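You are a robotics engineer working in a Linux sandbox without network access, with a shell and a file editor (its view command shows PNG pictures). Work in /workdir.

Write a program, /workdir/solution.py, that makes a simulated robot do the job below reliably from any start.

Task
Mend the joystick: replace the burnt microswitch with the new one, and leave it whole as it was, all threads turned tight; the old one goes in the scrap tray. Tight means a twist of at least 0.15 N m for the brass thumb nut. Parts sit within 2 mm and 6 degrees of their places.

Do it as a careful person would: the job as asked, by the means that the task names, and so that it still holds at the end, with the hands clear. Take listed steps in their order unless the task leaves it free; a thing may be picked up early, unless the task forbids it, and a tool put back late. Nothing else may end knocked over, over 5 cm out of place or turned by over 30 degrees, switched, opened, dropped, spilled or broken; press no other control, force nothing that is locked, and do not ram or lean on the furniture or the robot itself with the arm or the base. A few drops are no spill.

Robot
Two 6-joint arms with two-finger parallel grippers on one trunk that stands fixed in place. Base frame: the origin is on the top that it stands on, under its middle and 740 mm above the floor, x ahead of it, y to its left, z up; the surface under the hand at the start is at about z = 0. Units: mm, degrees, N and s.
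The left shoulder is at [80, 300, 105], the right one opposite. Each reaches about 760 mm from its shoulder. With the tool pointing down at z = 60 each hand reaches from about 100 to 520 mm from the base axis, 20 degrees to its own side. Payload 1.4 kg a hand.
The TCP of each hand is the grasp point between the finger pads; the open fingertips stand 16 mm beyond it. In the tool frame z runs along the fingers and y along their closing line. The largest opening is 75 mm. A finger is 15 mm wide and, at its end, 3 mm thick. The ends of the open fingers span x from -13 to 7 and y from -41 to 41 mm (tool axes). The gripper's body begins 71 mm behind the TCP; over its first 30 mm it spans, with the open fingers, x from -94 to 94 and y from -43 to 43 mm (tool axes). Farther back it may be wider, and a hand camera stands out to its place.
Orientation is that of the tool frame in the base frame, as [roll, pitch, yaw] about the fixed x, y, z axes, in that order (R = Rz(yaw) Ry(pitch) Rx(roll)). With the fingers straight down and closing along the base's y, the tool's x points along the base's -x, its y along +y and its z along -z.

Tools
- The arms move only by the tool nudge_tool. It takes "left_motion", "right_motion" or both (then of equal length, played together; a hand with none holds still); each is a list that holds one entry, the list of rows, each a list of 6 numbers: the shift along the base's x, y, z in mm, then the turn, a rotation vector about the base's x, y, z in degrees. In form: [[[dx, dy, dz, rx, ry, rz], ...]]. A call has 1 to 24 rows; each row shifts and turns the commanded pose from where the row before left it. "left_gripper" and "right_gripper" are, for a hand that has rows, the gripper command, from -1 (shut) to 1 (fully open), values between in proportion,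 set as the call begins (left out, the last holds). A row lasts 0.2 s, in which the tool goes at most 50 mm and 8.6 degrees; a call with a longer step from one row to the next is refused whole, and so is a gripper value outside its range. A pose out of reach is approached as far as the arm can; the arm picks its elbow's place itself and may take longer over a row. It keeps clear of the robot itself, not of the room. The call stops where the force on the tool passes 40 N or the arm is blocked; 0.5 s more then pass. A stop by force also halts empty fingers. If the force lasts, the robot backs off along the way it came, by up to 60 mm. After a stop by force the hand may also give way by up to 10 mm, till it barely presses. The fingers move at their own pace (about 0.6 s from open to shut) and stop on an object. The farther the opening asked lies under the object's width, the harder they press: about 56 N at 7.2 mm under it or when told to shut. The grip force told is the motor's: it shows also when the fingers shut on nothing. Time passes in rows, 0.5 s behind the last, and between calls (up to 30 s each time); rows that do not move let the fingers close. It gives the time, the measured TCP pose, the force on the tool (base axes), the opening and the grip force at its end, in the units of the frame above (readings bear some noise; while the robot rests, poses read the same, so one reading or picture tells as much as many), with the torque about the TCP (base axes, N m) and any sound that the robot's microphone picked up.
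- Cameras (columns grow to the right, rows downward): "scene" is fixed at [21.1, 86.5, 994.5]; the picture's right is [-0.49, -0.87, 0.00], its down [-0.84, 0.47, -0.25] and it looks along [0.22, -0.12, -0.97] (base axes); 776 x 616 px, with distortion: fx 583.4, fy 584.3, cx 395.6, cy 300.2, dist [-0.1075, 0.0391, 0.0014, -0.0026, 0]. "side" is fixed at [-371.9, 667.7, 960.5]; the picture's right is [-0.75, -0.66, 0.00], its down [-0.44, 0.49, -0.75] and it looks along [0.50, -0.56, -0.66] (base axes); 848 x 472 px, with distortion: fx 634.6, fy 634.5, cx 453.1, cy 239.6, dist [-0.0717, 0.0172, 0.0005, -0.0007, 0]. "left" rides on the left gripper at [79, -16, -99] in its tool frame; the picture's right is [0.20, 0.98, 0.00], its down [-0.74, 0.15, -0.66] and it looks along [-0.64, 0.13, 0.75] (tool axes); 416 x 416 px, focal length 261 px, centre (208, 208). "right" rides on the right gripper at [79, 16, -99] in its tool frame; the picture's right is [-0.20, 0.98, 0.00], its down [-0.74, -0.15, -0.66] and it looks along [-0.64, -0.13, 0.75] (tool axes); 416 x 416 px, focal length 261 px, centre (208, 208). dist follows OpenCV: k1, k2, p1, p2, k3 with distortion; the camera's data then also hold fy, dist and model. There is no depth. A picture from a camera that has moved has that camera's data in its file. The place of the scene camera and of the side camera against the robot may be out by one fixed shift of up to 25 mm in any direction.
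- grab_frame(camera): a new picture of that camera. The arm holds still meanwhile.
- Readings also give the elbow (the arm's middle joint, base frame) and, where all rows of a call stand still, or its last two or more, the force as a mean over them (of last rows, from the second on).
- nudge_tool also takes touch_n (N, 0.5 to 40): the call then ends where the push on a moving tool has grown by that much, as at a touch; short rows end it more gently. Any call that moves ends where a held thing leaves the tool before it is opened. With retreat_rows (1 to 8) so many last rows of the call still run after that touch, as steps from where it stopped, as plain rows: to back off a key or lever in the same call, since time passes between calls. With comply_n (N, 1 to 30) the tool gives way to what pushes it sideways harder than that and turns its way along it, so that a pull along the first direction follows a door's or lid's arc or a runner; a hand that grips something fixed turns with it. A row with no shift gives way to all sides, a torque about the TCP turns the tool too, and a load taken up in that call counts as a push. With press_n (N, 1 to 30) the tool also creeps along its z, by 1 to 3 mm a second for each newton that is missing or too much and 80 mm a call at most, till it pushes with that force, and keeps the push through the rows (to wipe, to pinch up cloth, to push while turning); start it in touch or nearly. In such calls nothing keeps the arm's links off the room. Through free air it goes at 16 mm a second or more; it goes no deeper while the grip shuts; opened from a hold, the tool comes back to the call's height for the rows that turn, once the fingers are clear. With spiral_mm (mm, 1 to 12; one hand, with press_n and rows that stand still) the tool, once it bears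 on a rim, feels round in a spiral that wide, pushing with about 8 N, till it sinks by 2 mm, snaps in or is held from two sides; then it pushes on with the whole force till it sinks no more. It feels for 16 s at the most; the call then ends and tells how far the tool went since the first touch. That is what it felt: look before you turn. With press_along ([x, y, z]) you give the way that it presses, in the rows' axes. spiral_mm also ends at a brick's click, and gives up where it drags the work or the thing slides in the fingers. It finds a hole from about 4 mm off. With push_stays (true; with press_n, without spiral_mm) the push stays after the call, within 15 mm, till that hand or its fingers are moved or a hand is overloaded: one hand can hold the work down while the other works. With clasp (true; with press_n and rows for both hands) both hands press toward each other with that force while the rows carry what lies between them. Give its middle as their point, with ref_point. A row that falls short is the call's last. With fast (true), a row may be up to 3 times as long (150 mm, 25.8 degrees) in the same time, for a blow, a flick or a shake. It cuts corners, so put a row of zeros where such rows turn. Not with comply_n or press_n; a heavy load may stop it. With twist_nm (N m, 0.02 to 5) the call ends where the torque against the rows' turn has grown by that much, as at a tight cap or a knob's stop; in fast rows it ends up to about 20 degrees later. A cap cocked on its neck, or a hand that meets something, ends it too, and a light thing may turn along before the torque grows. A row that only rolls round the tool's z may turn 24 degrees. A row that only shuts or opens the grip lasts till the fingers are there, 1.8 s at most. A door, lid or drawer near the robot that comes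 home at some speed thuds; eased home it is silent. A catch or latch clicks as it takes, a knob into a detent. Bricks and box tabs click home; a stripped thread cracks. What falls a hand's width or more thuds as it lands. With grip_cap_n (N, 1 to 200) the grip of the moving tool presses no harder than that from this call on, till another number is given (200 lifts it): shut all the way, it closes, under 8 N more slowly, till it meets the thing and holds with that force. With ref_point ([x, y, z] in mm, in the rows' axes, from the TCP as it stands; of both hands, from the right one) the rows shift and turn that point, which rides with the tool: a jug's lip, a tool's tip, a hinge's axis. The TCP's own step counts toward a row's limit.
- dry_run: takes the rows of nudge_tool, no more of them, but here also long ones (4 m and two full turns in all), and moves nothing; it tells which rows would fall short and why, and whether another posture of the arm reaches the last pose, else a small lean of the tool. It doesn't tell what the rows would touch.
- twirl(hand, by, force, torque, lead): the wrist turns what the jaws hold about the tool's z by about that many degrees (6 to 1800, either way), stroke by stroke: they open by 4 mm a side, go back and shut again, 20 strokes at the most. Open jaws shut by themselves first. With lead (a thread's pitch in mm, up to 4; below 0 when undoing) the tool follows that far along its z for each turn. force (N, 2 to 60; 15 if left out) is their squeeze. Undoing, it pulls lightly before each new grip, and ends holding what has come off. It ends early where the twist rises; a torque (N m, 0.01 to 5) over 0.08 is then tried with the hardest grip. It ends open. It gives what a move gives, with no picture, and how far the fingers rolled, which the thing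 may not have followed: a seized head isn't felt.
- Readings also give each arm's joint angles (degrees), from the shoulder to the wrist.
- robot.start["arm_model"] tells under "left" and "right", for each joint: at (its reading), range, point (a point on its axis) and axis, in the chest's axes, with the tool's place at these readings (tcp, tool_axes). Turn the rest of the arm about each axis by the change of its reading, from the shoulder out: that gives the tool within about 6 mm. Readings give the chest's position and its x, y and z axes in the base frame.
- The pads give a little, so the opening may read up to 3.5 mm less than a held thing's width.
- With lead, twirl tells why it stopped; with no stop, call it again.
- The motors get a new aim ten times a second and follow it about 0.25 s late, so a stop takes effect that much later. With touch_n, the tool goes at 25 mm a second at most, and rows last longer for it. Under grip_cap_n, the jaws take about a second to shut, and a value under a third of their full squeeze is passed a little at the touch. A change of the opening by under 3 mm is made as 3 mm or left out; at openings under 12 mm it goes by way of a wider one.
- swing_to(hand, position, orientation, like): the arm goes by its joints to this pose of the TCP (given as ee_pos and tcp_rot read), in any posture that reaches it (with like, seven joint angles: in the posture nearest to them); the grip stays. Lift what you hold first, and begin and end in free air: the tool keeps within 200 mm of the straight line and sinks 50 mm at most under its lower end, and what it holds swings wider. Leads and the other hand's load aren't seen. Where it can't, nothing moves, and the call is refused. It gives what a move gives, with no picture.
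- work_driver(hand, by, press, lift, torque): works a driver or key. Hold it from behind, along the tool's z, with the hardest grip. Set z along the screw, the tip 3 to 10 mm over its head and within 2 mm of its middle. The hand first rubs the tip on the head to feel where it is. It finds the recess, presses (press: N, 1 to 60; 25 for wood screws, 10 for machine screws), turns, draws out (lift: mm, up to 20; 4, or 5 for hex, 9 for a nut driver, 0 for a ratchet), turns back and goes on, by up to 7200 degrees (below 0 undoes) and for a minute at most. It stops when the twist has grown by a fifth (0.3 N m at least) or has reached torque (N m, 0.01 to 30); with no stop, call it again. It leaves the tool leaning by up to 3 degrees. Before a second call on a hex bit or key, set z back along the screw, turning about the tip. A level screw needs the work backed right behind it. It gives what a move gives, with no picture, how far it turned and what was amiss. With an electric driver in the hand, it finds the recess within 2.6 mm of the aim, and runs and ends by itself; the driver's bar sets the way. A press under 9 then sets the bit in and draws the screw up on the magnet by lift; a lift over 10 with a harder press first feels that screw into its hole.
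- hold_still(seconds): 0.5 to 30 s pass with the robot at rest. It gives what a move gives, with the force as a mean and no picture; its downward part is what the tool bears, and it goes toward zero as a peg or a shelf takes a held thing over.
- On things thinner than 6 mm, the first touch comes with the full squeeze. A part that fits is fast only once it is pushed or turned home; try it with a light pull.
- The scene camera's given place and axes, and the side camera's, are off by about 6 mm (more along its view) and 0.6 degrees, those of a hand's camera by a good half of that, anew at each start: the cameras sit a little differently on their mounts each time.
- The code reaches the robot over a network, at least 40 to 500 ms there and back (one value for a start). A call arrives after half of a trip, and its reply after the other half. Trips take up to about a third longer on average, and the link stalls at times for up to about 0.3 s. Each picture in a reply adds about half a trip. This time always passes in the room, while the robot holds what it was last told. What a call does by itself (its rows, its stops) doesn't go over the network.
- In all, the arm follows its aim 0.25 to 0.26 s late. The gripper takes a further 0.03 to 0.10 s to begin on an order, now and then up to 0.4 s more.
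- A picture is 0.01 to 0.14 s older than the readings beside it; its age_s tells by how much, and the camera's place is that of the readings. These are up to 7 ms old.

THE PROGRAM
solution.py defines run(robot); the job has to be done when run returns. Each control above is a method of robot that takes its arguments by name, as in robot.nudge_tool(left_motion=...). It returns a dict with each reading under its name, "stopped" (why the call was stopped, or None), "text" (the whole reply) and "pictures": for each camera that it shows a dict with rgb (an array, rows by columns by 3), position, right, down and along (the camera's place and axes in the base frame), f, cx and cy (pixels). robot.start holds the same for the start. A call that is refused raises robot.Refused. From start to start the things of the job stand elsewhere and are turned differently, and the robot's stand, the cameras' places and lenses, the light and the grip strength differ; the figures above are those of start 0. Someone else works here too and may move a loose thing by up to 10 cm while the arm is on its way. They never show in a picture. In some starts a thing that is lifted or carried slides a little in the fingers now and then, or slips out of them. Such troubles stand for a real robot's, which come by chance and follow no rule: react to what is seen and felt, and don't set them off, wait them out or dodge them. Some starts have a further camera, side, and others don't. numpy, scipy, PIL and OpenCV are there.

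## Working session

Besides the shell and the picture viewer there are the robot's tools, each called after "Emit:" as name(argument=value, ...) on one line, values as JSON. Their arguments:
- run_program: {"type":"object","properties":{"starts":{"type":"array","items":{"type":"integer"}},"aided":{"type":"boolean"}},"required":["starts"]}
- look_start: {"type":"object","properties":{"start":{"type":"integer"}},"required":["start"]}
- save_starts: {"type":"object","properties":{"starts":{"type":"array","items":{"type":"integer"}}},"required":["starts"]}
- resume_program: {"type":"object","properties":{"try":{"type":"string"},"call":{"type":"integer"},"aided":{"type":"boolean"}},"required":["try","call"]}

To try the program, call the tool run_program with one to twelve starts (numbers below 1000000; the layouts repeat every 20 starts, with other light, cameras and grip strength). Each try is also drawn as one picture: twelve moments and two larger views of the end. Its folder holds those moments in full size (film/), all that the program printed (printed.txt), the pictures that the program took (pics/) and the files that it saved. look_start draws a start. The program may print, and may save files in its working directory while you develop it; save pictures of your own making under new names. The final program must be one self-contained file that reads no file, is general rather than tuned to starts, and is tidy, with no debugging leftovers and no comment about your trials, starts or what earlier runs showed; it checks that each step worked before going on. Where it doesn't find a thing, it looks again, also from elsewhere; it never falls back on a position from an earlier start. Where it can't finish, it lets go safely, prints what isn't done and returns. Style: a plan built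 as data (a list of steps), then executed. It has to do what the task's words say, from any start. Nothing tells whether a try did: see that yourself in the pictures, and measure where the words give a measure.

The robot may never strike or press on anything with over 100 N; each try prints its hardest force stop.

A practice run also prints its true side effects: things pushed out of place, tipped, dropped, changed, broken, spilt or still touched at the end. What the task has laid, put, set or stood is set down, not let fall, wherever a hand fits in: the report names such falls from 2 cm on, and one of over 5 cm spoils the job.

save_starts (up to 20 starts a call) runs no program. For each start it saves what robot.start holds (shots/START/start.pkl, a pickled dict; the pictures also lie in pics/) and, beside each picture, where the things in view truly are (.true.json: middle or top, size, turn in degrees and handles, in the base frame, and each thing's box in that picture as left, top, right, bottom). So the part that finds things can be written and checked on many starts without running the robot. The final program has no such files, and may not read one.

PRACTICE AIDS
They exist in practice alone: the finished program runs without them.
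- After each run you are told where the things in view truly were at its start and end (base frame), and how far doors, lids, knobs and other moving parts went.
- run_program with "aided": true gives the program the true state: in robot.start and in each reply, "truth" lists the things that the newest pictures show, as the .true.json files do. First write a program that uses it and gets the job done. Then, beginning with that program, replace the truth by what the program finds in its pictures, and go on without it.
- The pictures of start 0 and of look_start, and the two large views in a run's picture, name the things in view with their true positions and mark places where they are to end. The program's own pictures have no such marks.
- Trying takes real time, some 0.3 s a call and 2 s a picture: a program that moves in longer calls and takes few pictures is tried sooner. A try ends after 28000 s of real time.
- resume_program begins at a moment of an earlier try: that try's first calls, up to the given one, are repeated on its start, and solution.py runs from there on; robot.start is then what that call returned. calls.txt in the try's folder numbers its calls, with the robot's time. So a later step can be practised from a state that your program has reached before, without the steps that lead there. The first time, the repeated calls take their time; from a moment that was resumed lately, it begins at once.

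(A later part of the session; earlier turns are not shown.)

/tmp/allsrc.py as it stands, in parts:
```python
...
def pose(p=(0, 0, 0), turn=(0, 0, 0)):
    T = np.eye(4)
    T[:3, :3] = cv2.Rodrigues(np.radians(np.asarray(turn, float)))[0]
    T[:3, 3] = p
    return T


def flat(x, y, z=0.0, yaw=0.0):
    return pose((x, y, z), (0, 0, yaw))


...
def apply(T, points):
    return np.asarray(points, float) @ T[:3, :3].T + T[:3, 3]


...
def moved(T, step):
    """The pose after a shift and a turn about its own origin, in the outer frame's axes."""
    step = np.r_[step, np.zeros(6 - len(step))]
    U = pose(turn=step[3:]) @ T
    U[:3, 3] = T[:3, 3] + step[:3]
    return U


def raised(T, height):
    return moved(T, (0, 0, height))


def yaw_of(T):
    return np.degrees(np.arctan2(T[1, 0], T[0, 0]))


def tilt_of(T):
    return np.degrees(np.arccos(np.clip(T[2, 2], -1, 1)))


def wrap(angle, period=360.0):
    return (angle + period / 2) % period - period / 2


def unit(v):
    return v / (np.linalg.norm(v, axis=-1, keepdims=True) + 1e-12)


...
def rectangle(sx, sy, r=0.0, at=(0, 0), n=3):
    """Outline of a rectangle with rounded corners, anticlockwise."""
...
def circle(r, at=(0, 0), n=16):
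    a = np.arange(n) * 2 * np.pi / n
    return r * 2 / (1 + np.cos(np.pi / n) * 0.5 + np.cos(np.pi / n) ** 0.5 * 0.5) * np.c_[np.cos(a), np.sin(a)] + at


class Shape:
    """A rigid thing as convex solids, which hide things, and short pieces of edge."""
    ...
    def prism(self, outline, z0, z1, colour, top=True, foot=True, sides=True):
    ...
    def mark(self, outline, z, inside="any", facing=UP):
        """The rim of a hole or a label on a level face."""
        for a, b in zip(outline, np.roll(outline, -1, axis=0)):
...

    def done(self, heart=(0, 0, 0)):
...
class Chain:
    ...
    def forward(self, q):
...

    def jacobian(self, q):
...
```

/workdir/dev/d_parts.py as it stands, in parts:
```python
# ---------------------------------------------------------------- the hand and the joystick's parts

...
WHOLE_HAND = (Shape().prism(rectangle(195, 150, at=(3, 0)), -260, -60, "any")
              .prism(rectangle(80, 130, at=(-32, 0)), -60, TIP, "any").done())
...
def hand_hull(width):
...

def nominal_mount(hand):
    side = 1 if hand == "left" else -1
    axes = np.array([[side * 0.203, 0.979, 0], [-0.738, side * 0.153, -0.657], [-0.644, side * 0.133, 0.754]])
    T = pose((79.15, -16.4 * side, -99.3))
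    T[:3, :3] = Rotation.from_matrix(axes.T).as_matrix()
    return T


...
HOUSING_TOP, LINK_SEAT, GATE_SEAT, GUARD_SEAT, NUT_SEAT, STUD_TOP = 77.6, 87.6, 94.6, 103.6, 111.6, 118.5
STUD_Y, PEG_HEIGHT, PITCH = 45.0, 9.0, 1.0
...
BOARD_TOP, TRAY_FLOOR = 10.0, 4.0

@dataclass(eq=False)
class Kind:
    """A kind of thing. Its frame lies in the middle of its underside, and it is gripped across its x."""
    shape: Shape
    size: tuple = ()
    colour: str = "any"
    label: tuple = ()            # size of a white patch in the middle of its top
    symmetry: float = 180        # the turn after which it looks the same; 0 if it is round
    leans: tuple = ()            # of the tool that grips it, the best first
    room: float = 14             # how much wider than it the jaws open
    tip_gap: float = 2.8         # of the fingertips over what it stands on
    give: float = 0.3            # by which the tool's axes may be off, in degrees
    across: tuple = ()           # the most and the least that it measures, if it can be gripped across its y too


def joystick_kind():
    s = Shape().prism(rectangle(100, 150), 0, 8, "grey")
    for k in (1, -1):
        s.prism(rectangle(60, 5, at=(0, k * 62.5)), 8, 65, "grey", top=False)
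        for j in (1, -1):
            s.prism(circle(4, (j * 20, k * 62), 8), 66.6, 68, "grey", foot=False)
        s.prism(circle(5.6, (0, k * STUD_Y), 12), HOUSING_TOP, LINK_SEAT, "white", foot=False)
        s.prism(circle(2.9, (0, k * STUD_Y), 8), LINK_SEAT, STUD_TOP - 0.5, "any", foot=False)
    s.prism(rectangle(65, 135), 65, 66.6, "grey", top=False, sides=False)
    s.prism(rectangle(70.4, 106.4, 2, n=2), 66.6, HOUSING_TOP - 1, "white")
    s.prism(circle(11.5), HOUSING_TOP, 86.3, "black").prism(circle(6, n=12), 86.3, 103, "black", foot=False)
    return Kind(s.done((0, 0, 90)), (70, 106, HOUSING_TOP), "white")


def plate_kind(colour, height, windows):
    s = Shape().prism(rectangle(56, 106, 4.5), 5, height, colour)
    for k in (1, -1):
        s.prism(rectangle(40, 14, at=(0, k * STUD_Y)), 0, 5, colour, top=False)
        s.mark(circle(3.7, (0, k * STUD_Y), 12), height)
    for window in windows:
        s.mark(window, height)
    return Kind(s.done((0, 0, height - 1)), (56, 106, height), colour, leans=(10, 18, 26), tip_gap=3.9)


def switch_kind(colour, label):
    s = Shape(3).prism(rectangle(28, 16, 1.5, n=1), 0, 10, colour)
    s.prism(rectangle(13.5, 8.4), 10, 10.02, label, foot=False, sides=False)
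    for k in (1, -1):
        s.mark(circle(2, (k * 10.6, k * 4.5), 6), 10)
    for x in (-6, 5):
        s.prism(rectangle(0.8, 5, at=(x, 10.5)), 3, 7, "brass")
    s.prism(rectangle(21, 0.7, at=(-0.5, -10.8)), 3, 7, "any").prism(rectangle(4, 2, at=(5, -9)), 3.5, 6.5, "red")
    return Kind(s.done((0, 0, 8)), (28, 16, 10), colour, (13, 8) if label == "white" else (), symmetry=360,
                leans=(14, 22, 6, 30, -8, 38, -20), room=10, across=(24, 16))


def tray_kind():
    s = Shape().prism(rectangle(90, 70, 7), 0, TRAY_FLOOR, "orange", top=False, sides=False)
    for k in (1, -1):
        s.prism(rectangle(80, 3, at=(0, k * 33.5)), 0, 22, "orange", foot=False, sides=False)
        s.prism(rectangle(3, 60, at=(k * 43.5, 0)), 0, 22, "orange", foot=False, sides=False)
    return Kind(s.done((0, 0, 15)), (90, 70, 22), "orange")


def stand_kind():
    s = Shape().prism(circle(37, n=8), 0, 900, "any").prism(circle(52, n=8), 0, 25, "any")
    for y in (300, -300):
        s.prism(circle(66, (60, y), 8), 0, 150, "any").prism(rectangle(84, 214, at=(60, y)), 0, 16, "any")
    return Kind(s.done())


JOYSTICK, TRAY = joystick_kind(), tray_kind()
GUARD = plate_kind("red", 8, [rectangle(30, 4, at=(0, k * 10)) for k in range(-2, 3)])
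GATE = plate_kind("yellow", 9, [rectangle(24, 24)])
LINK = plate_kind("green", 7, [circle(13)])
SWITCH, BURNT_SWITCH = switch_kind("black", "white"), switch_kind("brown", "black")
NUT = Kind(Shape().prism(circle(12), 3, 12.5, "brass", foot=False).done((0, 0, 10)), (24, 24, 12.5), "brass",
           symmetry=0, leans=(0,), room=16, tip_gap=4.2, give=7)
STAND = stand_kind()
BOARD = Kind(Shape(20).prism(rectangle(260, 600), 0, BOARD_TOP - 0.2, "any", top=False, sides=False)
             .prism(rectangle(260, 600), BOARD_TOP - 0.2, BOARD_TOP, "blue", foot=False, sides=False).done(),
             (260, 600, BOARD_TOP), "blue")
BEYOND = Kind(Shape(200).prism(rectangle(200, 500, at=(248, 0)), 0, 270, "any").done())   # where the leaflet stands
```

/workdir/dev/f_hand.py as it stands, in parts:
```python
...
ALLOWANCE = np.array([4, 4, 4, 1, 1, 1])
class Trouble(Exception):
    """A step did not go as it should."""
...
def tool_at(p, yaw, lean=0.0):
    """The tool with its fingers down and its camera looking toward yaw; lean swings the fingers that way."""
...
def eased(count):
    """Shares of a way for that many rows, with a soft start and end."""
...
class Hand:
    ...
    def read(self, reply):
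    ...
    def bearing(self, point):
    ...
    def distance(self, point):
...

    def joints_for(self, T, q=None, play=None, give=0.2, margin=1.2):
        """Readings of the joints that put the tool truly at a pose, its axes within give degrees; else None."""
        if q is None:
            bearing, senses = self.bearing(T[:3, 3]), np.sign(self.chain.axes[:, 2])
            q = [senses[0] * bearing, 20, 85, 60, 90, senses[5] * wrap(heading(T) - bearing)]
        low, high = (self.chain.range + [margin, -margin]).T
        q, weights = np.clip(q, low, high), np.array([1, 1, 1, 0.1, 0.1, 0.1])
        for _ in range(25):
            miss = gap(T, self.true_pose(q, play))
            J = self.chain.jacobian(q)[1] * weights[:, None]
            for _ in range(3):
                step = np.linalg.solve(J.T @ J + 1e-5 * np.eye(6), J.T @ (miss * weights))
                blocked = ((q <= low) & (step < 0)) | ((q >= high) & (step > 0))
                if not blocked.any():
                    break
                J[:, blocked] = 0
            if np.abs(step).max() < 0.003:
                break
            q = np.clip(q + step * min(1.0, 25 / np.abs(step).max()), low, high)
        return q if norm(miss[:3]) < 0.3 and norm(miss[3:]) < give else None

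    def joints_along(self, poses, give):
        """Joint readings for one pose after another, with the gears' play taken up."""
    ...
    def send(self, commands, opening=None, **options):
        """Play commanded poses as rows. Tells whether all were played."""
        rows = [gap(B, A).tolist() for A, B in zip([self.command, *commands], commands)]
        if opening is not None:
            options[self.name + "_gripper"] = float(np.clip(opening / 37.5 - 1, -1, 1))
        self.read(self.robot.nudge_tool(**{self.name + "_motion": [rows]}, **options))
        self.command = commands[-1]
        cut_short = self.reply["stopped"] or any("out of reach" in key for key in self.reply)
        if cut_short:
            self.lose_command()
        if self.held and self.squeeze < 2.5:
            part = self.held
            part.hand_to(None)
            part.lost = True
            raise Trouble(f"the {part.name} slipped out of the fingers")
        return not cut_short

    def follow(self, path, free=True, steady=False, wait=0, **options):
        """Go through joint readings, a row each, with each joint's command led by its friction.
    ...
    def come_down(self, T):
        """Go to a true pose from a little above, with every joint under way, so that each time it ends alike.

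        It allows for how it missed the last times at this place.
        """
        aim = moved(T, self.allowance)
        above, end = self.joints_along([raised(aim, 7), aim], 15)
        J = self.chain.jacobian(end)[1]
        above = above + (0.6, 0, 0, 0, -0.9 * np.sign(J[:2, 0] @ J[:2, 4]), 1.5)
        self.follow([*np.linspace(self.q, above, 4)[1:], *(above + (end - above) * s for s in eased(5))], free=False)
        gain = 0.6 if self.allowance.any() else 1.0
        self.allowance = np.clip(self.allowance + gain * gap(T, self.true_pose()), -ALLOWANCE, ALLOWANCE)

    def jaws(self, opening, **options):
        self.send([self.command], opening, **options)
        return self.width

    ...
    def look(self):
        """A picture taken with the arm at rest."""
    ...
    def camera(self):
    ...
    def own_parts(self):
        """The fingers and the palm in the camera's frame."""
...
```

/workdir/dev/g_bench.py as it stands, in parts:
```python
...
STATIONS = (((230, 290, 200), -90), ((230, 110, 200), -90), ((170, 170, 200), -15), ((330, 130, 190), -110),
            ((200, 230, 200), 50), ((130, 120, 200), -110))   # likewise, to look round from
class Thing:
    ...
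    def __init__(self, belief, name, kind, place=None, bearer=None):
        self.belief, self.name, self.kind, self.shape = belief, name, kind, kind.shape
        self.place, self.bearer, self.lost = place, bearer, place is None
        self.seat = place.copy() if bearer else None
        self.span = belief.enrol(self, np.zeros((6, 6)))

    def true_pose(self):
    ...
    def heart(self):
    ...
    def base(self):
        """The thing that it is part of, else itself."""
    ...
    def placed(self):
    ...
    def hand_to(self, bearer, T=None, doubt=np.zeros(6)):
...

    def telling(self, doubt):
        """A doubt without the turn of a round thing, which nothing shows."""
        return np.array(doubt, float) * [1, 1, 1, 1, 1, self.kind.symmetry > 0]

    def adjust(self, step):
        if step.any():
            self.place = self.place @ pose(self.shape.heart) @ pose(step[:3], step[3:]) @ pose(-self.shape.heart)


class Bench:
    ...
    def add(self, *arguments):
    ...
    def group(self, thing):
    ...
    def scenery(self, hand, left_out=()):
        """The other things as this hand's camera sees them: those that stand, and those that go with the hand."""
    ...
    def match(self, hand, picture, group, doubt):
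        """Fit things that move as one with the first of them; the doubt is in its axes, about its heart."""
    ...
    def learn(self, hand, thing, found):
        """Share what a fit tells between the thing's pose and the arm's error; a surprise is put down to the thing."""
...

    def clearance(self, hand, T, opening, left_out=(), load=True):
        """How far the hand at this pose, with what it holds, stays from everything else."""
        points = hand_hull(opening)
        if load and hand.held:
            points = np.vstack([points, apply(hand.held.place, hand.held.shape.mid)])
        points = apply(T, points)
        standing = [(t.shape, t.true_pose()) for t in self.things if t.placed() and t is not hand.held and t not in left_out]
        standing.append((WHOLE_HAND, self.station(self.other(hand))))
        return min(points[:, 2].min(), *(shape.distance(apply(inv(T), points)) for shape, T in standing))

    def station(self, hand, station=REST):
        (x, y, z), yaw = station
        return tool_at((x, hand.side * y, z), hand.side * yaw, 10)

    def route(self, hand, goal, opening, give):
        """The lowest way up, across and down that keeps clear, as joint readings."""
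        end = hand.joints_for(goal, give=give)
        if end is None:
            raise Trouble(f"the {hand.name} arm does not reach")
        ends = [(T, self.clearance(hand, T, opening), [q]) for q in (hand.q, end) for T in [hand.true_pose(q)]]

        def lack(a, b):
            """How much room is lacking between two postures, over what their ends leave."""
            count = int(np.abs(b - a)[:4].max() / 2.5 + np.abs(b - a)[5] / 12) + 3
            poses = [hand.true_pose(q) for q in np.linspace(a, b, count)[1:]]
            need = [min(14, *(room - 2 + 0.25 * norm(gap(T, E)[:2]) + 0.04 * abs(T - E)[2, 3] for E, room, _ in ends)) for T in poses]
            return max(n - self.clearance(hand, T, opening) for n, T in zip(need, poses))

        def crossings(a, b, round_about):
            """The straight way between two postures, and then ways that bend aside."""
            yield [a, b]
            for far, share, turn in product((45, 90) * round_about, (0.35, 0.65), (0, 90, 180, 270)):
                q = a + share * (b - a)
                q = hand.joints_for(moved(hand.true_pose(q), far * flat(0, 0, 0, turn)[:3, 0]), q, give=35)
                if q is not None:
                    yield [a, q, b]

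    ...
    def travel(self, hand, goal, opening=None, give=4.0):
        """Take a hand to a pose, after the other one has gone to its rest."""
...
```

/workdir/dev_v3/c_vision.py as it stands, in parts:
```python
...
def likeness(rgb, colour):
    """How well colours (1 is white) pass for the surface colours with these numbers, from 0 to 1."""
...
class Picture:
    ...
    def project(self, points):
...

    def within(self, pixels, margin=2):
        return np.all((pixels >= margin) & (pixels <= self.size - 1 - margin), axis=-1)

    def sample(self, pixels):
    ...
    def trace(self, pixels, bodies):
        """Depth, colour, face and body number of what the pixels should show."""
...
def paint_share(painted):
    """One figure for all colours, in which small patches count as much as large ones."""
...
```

```bash
cd /workdir && cp -r dev dev_v4 && cat > /tmp/ed1.py <<'E'
import re
def sub(path,old,new,count=1):
    s=open(path).read(); assert s.count(old)>=1,(path,old[:60]); assert count!=1 or s.count(old)==1,(path,old[:60],s.count(old)); open(path,'w').write(s.replace(old,new))
def between_(path,a,b,new):
    s=open(path).read(); i=s.index(a); j=s.index(b,i) if b else len(s); open(path,'w').write(s[:i]+new+s[j:])
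E
cat > /tmp/ed2.py <<'E'
exec(open('/tmp/ed1.py').read())
P='dev/d_parts.py'
between_(P,'@dataclass(eq=False)\nclass Kind','def joystick_kind','''@dataclass(eq=False)
class Kind:
    """A kind of thing. Its frame lies in the middle of its underside, and it is gripped across its x."""
    shape: Shape
    size: tuple = ()
    colour: str = "any"
    label: tuple = ()            # size of a white patch in the middle of its top
    symmetry: float = 180        # the turn after which it looks the same; 0 if it is round
    decks: tuple = ()            # heights at which something may come to lie on it
    rests: tuple = (0,)          # the angles by which it is tipped when it lies on one face or another
    axis: tuple = (1, 0, 0)      # that it is tipped about
    leans: tuple = ()            # of the tool that grips it, the best first
    room: float = 14             # how much wider than it the jaws open
    tip_gap: float = 2.8         # of the fingertips over what it stands on
    give: float = 0.3            # by which the tool's axes may be off, in degrees
    across: tuple = ()           # the most and the least that it measures, if it can be gripped across its y too

    @property
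    def large(self):
        return min(self.size[:2]) > 40

    def extent(self, rest):
        return np.abs(pose(turn=np.multiply(self.axis, rest))[:3, :3]) @ self.size

    def lying(self, rest, tipped=0):
        """Its pose over the origin at one of its rests; from there it may be tipped up about an edge."""
        T = flat(0, 0, self.extent(rest)[2] / 2) @ pose(turn=np.multiply(self.axis, rest)) @ flat(0, 0, -self.size[2] / 2)
        edge = pose(np.sign(tipped) * np.cross(self.axis, UP) * self.extent(rest) / 2)
        return edge @ pose(turn=np.multiply(self.axis, tipped)) @ inv(edge) @ T


''')
sub(P,'(70, 106, HOUSING_TOP), "white")','(70, 106, HOUSING_TOP), "white", decks=(8, HOUSING_TOP, STUD_TOP))')
between_(P,'def plate_kind','def switch_kind','''def plate_kind(colour, height, windows):
    s = Shape().prism(rectangle(56, 106, 4.5), 5, height, colour)
    for k in (1, -1):
        foot, hole = rectangle(40, 14, at=(0, k * STUD_Y)), circle(3.7, (0, k * STUD_Y), 12)
        s.prism(foot, 0, 5, colour, top=False).mark(foot, 5, colour, -UP).mark(hole, height).mark(hole, 0, facing=-UP)
    for window in windows:
        s.mark(window, height).mark(window, 5, facing=-UP)
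    return Kind(s.done((0, 0, height - 1)), (56, 106, height), colour, decks=(height,), rests=(0, 180),
                leans=(10, 18, 26), tip_gap=min(height - 2, 5.5))


''')
sub(P,'''        s.mark(circle(2, (k * 10.6, k * 4.5), 6), 10)
''','''        hole = circle(2, (k * 10.6, k * 4.5), 6)
        s.mark(hole, 10).mark(hole, 0, facing=-UP)
''')
sub(P,'''symmetry=360,
                leans=''','''symmetry=360, decks=(10,),
                rests=(0, 180, 90, -90), axis=(0, 1, 0), leans=''')
sub(P,'''def tray_kind():''','''def nut_kind():
    s = Shape().prism(circle(12), 3, 12.5, "brass", foot=False).mark(circle(12), 3, "brass", -UP)
    s.prism(circle(9.5), 0, 3, "brass", top=False, foot=False, sides=False).mark(circle(9.5), 0, "brass", -UP)
    s.mark(circle(3, n=8), 0, facing=-UP)
    return Kind(s.done((0, 0, 10)), (24, 24, 12.5), "brass", symmetry=0, rests=(0, 180, 90, -90),
                leans=(0,), room=16, tip_gap=4.2, give=7)


def tray_kind():''')
sub(P,'(90, 70, 22), "orange")','(90, 70, 22), "orange", decks=(TRAY_FLOOR,))')
between_(P,'def stand_kind','GUARD = ','''def stand_kind():
    s = Shape().prism(circle(45, n=8), 0, 45, "any")
    for y in (300, -300):
        s.prism(circle(45, (60, y), 8), 0, 130, "any").prism(rectangle(70, 200, at=(60, y)), 0, 14, "any")
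    return Kind(s.done())


def beyond_kind():
    """The room round the board, in its frame, that belongs to the leaflet and other things."""
    s = Shape(200).prism(rectangle(200, 500, at=(275, 0)), 0, 270, "any")
    for y in (490, -490):
        s.prism(rectangle(500, 300, at=(100, y)), 0, 65, "any")
    return Kind(s.done())


JOYSTICK, TRAY, NUT, STAND, BEYOND = joystick_kind(), tray_kind(), nut_kind(), stand_kind(), beyond_kind()
''')
between_(P,'NUT = Kind(','BOARD = Kind','')
between_(P,'             (260, 600, BOARD_TOP), "blue")',None,'''             (260, 600, BOARD_TOP), "blue", decks=(BOARD_TOP,))

''')
sub(P,'''def nominal_mount(hand):''','''# The robot stops where one of these balls on a hand (x, y, z, radius) would meet a rod of its body (ends, radius).
# They are given for the left hand.
HAND_BALLS = np.array([(1, 60, -57, 22), (6, -62, -55, 18), (-47, 30, -62, 54), (-85, -59, -68, 31), (90, -19, -109, 27),
                       (-75, 2, -127, 50), (-7, 36, -5, 30), (-6, -34, -8, 33), (-44, -20, -72, 64), (45, -9, -101, 20),
                       (109, -28, -62, 0), (-153, 33, -226, 20)], float)
BODY_RODS = np.array([(36, 0, 0, -158, 0, 500, 8), (0, 0, 0, 0, 0, 32, 39), (60, 300, 0, 60, 300, 101, 51),
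                      (74, 217, 50, 74, 383, 50, 13), (74, 217, 20, 74, 383, 20, 13)], float)


def nominal_mount(hand):''')

P='dev/f_hand.py'
sub(P,'''    def joints_for(self''','''    def body_room(self, q):
        """How far the hand surely stays from where the robot would stop it, at these joint readings."""
        mirror = np.array([1, self.side, 1])
        balls = apply(self.chain.forward(q), HAND_BALLS[:, :3] * mirror) * mirror
        offsets, along = balls[:, None] - BODY_RODS[:, :3], BODY_RODS[:, 3:6] - BODY_RODS[:, :3]
        shares = np.clip(np.sum(offsets * along, axis=2) / np.sum(along ** 2, axis=1), 0, 1)
        return np.min(norm(offsets - shares[..., None] * along, axis=2) - HAND_BALLS[:, 3:] - BODY_RODS[:, 6]) - 10

    def joints_for(self''')
between_(P,'        aim = moved(T, self.allowance)','    def jaws','''        end = self.joints_along([raised(T, 7), moved(T, self.allowance)], 15)[1]
        J, back = self.chain.jacobian(end)[1], np.array([0.7, -1.2, -1.2, 0, 0, 1.5])
        back[3:5] = np.clip(-np.linalg.solve(J[:2, 3:5], J[:2, :3] @ back[:3]), -3, 3)
        self.follow([*np.linspace(self.q, end + back, 4)[1:], *(end + back * (1 - s) for s in eased(5))], free=False)
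        gain = 0.4 if self.allowance.any() else 0.75
        self.allowance = np.clip(self.allowance + gain * gap(T, self.true_pose()), -ALLOWANCE, ALLOWANCE)

''')
sub(P,'''            part.hand_to(None)
            part.lost = True
''','''            part.lose()
''')

P='dev/c_vision.py'
sub(P,'''    def within(self''','''    def grid(self, step):
        return np.stack(np.meshgrid(*(np.arange(step / 2, n, step) for n in self.size)), axis=-1)

    def within(self''')

P='dev/g_bench.py'
sub(P,'''        self.seat = place.copy() if bearer else None
''','''        self.seat, self.rest = place.copy() if bearer else None, 0
''')
between_(P,'    def telling(self','    def adjust','''    def lose(self):
        self.hand_to(None)
        self.lost = True

    def height(self):
        return self.kind.extent(self.rest)[2]

    def footing(self, T):
        """The frame of the ground under it, if it lies at this pose."""
        return T @ inv(self.kind.lying(self.rest))

    def telling(self, doubt):
        """A doubt in the axes of its footing, put in its own; nothing shows the turn of a round thing."""
        axes = np.abs(self.kind.lying(self.rest)[:3, :3]) if self.rest else np.eye(3)
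        return (np.reshape(doubt, (2, 3)) @ axes).ravel() * [1, 1, 1, 1, 1, self.kind.symmetry > 0]

''')
between_(P,'    def clearance(self','    def station','''    def clearance(self, hand, q, opening, left_out=(), load=True):
        """How far the hand at these joint readings, with what it holds, stays from everything else."""
        points = hand_hull(opening)
        if load and hand.held:
            points = np.vstack([points, apply(hand.held.place, hand.held.shape.mid)])
        points = apply(hand.true_pose(q), points)
        standing = [(t.shape, t.true_pose()) for t in self.things
                    if t.placed() and t is not hand.held and t not in left_out and not (t.lost and t.kind.leans)]
        standing.append((WHOLE_HAND, self.station(self.other(hand))))
        return min(points[:, 2].min(), hand.body_room(q), *(shape.distance(apply(inv(T), points)) for shape, T in standing))

''')
sub(P,'ends = [(T, self.clearance(hand, T, opening), [q]) for q in (hand.q, end) for T in [hand.true_pose(q)]]','ends = [(hand.true_pose(q), self.clearance(hand, q, opening), [q]) for q in (hand.q, end)]')
between_(P,'            poses = [hand.true_pose(q) for q in np.linspace(a, b, count)[1:]]','        def crossings','''            way = np.linspace(a, b, count)[1:]
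            need = [min(14, *(room - 2 + 0.25 * norm(gap(T, E)[:2]) + 0.04 * abs(T - E)[2, 3] for E, room, _ in ends))
                    for T in map(hand.true_pose, way)]
            return max(n - self.clearance(hand, q, opening) for n, q in zip(need, way))

''')
E
python /tmp/ed2.py
cat > dev/h_finder.py <<'E'
# ---------------------------------------------------------------- finding things

CELL = 2.0
GROUND = np.stack(np.meshgrid(np.arange(-60, 540, CELL), np.arange(-480, 480, CELL)), axis=-1)


def from_above(picture, camera, z, hiding):
    """The picture laid on a level plane: the colours of its cells, and which of them are in plain view."""
    points = apply(inv(camera), np.dstack([GROUND, np.full(GROUND.shape[:2], z)]))
    pixels, coarse = picture.project(points), picture.grid(4)
    depth = picture.trace(coarse.reshape(-1, 2), hiding)[0].reshape(coarse.shape[:2])
    cells = np.clip(pixels // 4, 0, np.array(depth.shape[::-1]) - 1).astype(int)
    seen = picture.within(pixels) & (points[..., 2] > 30) & (norm(points, axis=-1) < 650)
    return picture.sample(pixels), seen & (depth[cells[..., 1], cells[..., 0]] > points[..., 2] + 14)


def patch_places(colours, seen, kind, by_label, most=3):
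    """Where the view from above has a patch of the size and colour of a kind's top: (x, y, yaw), the best first.

    A label is a bright patch that is dark all round.
    """
    like = likeness(colours, np.full(seen.shape, COLOUR[kind.colour]))
    brightness, darkest = colours.max(axis=-1), colours.min(axis=-1)
    reach = int(norm(kind.size[:2]) / 2 / CELL) + 8
    offsets = np.stack(np.meshgrid(*[np.arange(-reach, reach + 1) * CELL] * 2), axis=-1)

    def mean(values, window):
        total, count = (cv2.filter2D(np.float32(a), -1, np.float32(window), borderType=cv2.BORDER_CONSTANT)
                        for a in (values * seen, seen))
        return total / np.maximum(count, 0.7 * window.sum())

    yaws = np.arange(0, 180, 12) if kind.symmetry else [0]
    scores = []
    for yaw in yaws:
        own = np.abs(offsets @ flat(0, 0, 0, yaw)[:2, :2])
        out = (own - np.array(kind.size[:2]) / 2).max(axis=-1) if kind.symmetry else norm(own, axis=-1) - kind.size[0] / 2
        if by_label:
            rim = np.uint8((out > -3.8) & (out < -1.2))
            level = (cv2.dilate(brightness, rim) + mean(brightness, rim)) / 2
            bright = mean(darkest, (own - np.array(kind.label) / 2).max(axis=-1) < -1)
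            scores.append(1.3 * (bright - level) / (bright + 0.1) * (mean(like, rim) > 0.3))
        else:
            scores.append(mean(like, out < -0.5) - 0.8 * mean(like, (out > 3) & (out < 11)))
    best, places = np.max(scores, axis=0), []
    while len(places) < most and best.max() > 0.3:
        cell = np.unravel_index(best.argmax(), best.shape)
        places.append((*GROUND[cell], yaws[np.argmax([score[cell] for score in scores])]))
        best[norm(GROUND - GROUND[cell], axis=-1) < 0.7 * min(kind.size[:2])] = 0
    return places


def slanted_poses(picture, camera, kind, scenery):
    """The poses of a plate's middle at which, however it slants, it would just cover the largest patch of its colour.

    Only what shows against the scenery counts, since the mat on the table has the colour of one plate.
    """
    pixels, random = picture.grid(4), np.random.default_rng(0)
    like = likeness(picture.sample(pixels), np.full(pixels.shape[:2], COLOUR[kind.colour]))
    depth = picture.trace(pixels.reshape(-1, 2), scenery)[0].reshape(like.shape)
    counts = np.isfinite(depth) | (like < 0.5) | (kind.colour != "green")
    patches = cv2.morphologyEx(np.uint8(counts & (like > 0.5)), cv2.MORPH_CLOSE, np.ones((3, 3)))
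    _, labels, stats, _ = cv2.connectedComponentsWithStats(patches)
    areas = np.r_[0, stats[1:, cv2.CC_STAT_AREA]]
    if areas.max() < 40:
        return []
    patch, side = labels == areas.argmax(), np.sqrt(areas.max())
    around = counts & (cv2.distanceTransform(np.uint8(~patch), cv2.DIST_L2, 3) < 0.6 * side)
    chosen = tuple(random.permutation(np.argwhere(around))[:900].T)
    rays, worth, depth = picture.rays(pixels[chosen]), 2 * like[chosen] - 1, depth[chosen]
    middle = picture.rays(pixels[patch].mean(axis=0)) * picture.f * np.sqrt(0.6 * np.prod(kind.size[:2])) / (4 * side)
    places = np.tile(middle, (400, 1))
    turns = Rotation.from_matrix(camera[:3, :3].T) * Rotation.from_rotvec(np.outer(np.linspace(0, np.pi, 400), UP))
    for spread in np.geomspace(1, 0.02, 30):
        places = places * (1 + 0.15 * spread * random.normal(size=(400, 1))) + 10 * spread * random.normal(size=(400, 3))
        turns = turns * Rotation.from_rotvec(spread * random.normal(size=(400, 3)) * (0.4, 0.4, 0.2))
        own_rays, own_places = rays @ turns.as_matrix(), turns.inv().apply(places)[:, None]
        reach = own_places[..., 2:] / own_rays[..., 2:]
        covers = np.all(np.abs(own_rays * reach - own_places)[..., :2] < np.array(kind.size[:2]) / 2, axis=-1)
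        lowest = apply(camera, places)[:, 2] - np.abs(camera[2, :3] @ turns.as_matrix()) @ kind.size / 2
        best = np.argsort(3 * np.maximum(-lowest, 0) - (covers & (reach[..., 0] < depth + 6)) @ worth)[np.arange(400) % 40]
        places, turns = places[best], turns[best]
    T, sight = pose(places[0]), unit(places[0])
    T[:3, :3] = turns[0].as_matrix()
    mirrored = T.copy()
    mirrored[:3, :3] = (np.eye(3) - 2 * np.outer(sight, sight)) @ T[:3, :3] * (1, 1, -1)
    return [U @ pose(turn=(180 * (U[2, 2] < 0), 0, 0)) for U in (camera @ T, camera @ mirrored)]


@dataclass
class Sighting:
    """How a thing may lie: at which of its rests, where, and whether that may be aslant, at any height."""
    rest: float
    guess: np.ndarray        # the pose that the fit began from
    aslant: bool
    T: np.ndarray = None     # the fitted pose
    found: Fit = None
    agrees: float = 0.0      # how well edges and colours agree with the picture, from 0 to 1


class Finder(Bench):
    """Looks for things whose places are not known."""

    def __init__(self, robot):
        super().__init__(robot)
        self.board = self.add("board", BOARD)
        self.beyond = self.add("room beyond the board", BEYOND)
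        self.joystick = self.add("joystick", JOYSTICK)

    def on_board(self, points):
        """How far inside the board's rim these points lie."""
        inside = np.array(self.board.kind.size[:2]) / 2 - np.abs(apply(inv(self.board.place), points)[..., :2])
        return inside.min(axis=-1)

    def map_board(self, pictures):
        """The board is the large blue patch in the two hands' pictures. The hands stay on this side of its far edge."""
        blue = np.zeros(GROUND.shape[:2], np.uint8)
        for hand, picture in zip(self.hands, pictures):
            colours, seen = from_above(picture, hand.camera(), BOARD_TOP, hand.own_parts())
            seen &= hand.side * GROUND[..., 1] > -60
            blue |= seen & (likeness(colours, np.full(seen.shape, COLOUR["blue"])) > 0.5)
        count, labels, stats, _ = cv2.connectedComponentsWithStats(cv2.morphologyEx(blue, cv2.MORPH_OPEN, np.ones((7, 7))))
        large = [k for k in range(1, count) if stats[k, cv2.CC_STAT_AREA] * CELL ** 2 > 8000]
        if not large:
            raise Trouble("the board is not in view")
        (x, y), _, yaw = cv2.minAreaRect(GROUND[np.isin(labels, large)].astype(np.float32))
        self.board.hand_to(None, flat(x, y, 0, wrap(yaw, 90)), (10, 10, 0.1, 0.02, 0.02, 2))
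        self.beyond.place = None
        for hand, picture in zip(self.hands, pictures):
            self.sight(hand, self.board, picture)
        self.beyond.hand_to(None, self.board.place)

    def uppermost(self, thing):
        """The kind of the highest large part of a thing, which is what shows from above, and the height of its top."""
        tops = [(t.kind, t.kind.size[2] + t.place[2, 3]) for t in self.group(thing)[1:] if t.kind.large]
        return max([(thing.kind, thing.kind.size[2]), *tops], key=lambda top: top[1])

    def footholds(self, thing, eye, point, height):
        """Where the foot of a thing may be, whose top of that height seems to lie at a point; each with what bears it."""
        def foot(z):
            return eye + (point - eye) * (z + height - eye[2]) / (point[2] - eye[2]) - height * UP

        feet = [(foot(0), self.board)] * bool(self.on_board(foot(0)) < 25)
        for other in self.things if thing.kind.leans else [self.board]:
            if other.placed() and other is not thing and not other.base().lost and not isinstance(other.bearer, Hand):
                T = other.true_pose()
                feet += [(p, other) for p in map(foot, T[2, 3] + np.array(other.kind.decks))
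                         if other.shape.distance(apply(inv(T), [p])) < (25 if other is self.board else 6)]
        return [(p, other) for p, other in feet if abs(p[2] + height - point[2]) < 45]

    def guesses(self, hand, picture, thing):
        """How a thing may lie, going by the patches of its colour in a picture."""
        kind, (upper, top), eye = thing.kind, self.uppermost(thing), hand.camera()
        hiding = sum(self.scenery(hand, [*self.group(thing), self.board, self.beyond]), [])
        levels = [BOARD_TOP]
        if kind.leans and kind.large:
            for T in slanted_poses(picture, eye, kind, hiding + [(BOARD.shape, inv(eye) @ self.board.place)]):
                yield from (Sighting(rest, T @ flat(0, 0, -top / 2) @ kind.lying(rest), True) for rest in kind.rests)
        elif kind.leans and not self.joystick.lost:
            levels.append(BOARD_TOP + self.uppermost(self.joystick)[1] + 4)
        for z, by_label in product(levels, {False, bool(kind.label)}):
            for x, y, yaw in patch_places(*from_above(picture, eye, z + top, hiding), upper, by_label):
                yaw = wrap(yaw, 180) if kind.leans or not thing.placed() else yaw_of(thing.place) + wrap(yaw - yaw_of(thing.place), 180)
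                for rest in kind.rests:
                    height = top + (kind.extent(rest)[2] - kind.size[2]) / 2
                    turns = range(0, 360, 45) if rest % 180 else range(0, max(kind.symmetry, 1), 180)
                    for (p, bearer), turn in product(self.footholds(thing, eye[:3, 3], np.array([x, y, z + top]), height), turns):
                        yield Sighting(rest, flat(*p, yaw + turn) @ kind.lying(rest), bearer is not self.board)

    def rate(self, hand, picture, thing, sighting):
        """Fit a thing from a guessed pose, whose distance from the camera is the least sure."""
        before, thing.place, thing.rest, thing.lost = (thing.place, thing.rest, thing.lost), sighting.guess, sighting.rest, False
        ray = apply(inv(thing.heart()), hand.camera()[:3, 3])
        tilt, turn = 6 if sighting.aslant else 1.5, 15 if sighting.rest % 180 else 6
        doubt = np.diag(np.square(thing.telling((3, 3, 2, tilt, tilt, turn))))
        doubt[:3, :3] += np.outer(ray, ray) * 0.03 ** 2
        found = sighting.found = self.match(hand, picture, self.group(thing), doubt)
        if found.good:
            thing.adjust(found.step)
            upper = next(t for t in self.group(thing) if t.kind is self.uppermost(thing)[0])
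            sighting.agrees = found.share * paint_share(self.colours(hand, picture, upper))
            sighting.agrees *= np.exp(-0.02 * found.step @ np.linalg.solve(doubt + 1e-6 * np.eye(6), found.step))
            sighting.agrees *= 0.9 ** (sighting.aslant + (sighting.rest != before[1]))
        ground = thing.footing(thing.place)
        level = flat(*ground[:2, 3], thing.footing(sighting.guess)[2, 3], yaw_of(ground)) @ thing.kind.lying(thing.rest)
        sighting.T = thing.place if sighting.aslant else level
        thing.place, thing.rest, thing.lost = before

    def spot(self, hand, picture, thing):
        """Where a picture seems to show a thing, the likeliest place first; not where one of its like is known to be."""
        taken = [t.true_pose() for t in self.things if t.kind is thing.kind and t is not thing and t.placed() and not t.lost]
        sightings = [s for s in self.guesses(hand, picture, thing)
                     if self.beyond.shape.distance(apply(inv(self.beyond.place), s.guess[None, :3, 3])) > 0]
        for sighting in sightings:
            self.rate(hand, picture, thing, sighting)
        best = []
        for sighting in sorted(sightings, key=lambda s: -s.agrees):
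            if sighting.agrees > 0.2 and all(norm(gap(sighting.T, T)[:3]) > 16 for T in taken):
                best.append(sighting)
                taken.append(sighting.T)
        return best

    def over(self, hand, point, yaw, height, back=0, opening=None):
        """Take a hand to where its camera has a point in plain view, from about this height, or from further back."""
        yaw = hand.bearing(point) + np.clip(wrap(yaw - hand.bearing(point)), -100, 100)
        for rise in range(height, 230, 25):
            T = tool_at(apply(flat(*point[:2], point[2] + rise, yaw), (25 - back - 0.4 * (rise - 40), 0, 0)), yaw, 10)
            q = hand.joints_for(T, give=25)
            if q is not None and self.clearance(hand, q, max(hand.width, opening or 0)) > 14:
                self.travel(hand, T, opening, give=25)
                return True
        return False

    def close_look(self, thing, sighting):
        """Look for a thing from just above where it was sighted, and again if it shows elsewhere or poorly."""
        for turn in (0, -70, 60):
            thing.place = sighting.T
            top = thing.heart()[:3, 3]
            height = 40 + int((0.3 + 0.5 * np.sin(np.radians(tilt_of(sighting.T))) * thing.kind.large) * max(thing.kind.size))
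            hand = next((hand for hand in sorted(self.hands, key=lambda hand: hand.distance(top))
                         if self.over(hand, top, hand.bearing(top) + hand.side * turn, height, opening=75)), None)
            sightings = self.spot(hand, hand.look(), thing) if hand else []
            if sightings and sightings[0].agrees > 0.45 and norm(gap(sightings[0].T, sighting.T)[:2]) < 35:
                sighting, thing.rest = sightings[0], sightings[0].rest
                thing.hand_to(None, sighting.guess, (30, 30, 30, 20, 20, 20) if sighting.aslant else (30, 30, 0.3, 0.1, 0.1, 20))
                self.learn(hand, thing, sighting.found)
                return True
            if sightings:
                sighting = sightings[0]
            elif turn:
                break
        return False

    def outlooks(self, near):
        """Take a hand to one place after another to look round from: toward a pose, and then to the stations."""
        stations = [(hand, self.station(hand, station)) for station in STATIONS for hand in self.hands]
        if near is not None:
            point = np.r_[near[:2, 3], BOARD_TOP]
            for turn, hand in product((0, 70, -70), sorted(self.hands, key=lambda hand: hand.distance(point))):
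                if self.over(hand, point, hand.bearing(point) + hand.side * turn, 160, back=100, opening=75):
                    yield hand
            stations.sort(key=lambda station: norm(gap(station[1], near)[:2]))
        for hand, goal in stations:
            self.travel(hand, goal, 75, give=35)
            yield hand

    def find(self, thing):
        """Make sure of a thing's place: if it is lost, look round for it."""
        if not thing.lost:
            return
        last, tried = thing.place, []
        for hand in self.outlooks(last):
            for sighting in self.spot(hand, hand.look(), thing)[:2]:
                if sighting.agrees > 0.45 or all(norm(gap(sighting.T, T)[:3]) > 30 for T in tried):
                    tried.append(sighting.T)
                    if self.close_look(thing, sighting):
                        return
        thing.place = last
        raise Trouble(f"the {thing.name} is nowhere to be seen")


E
```

```text
(no output)
```

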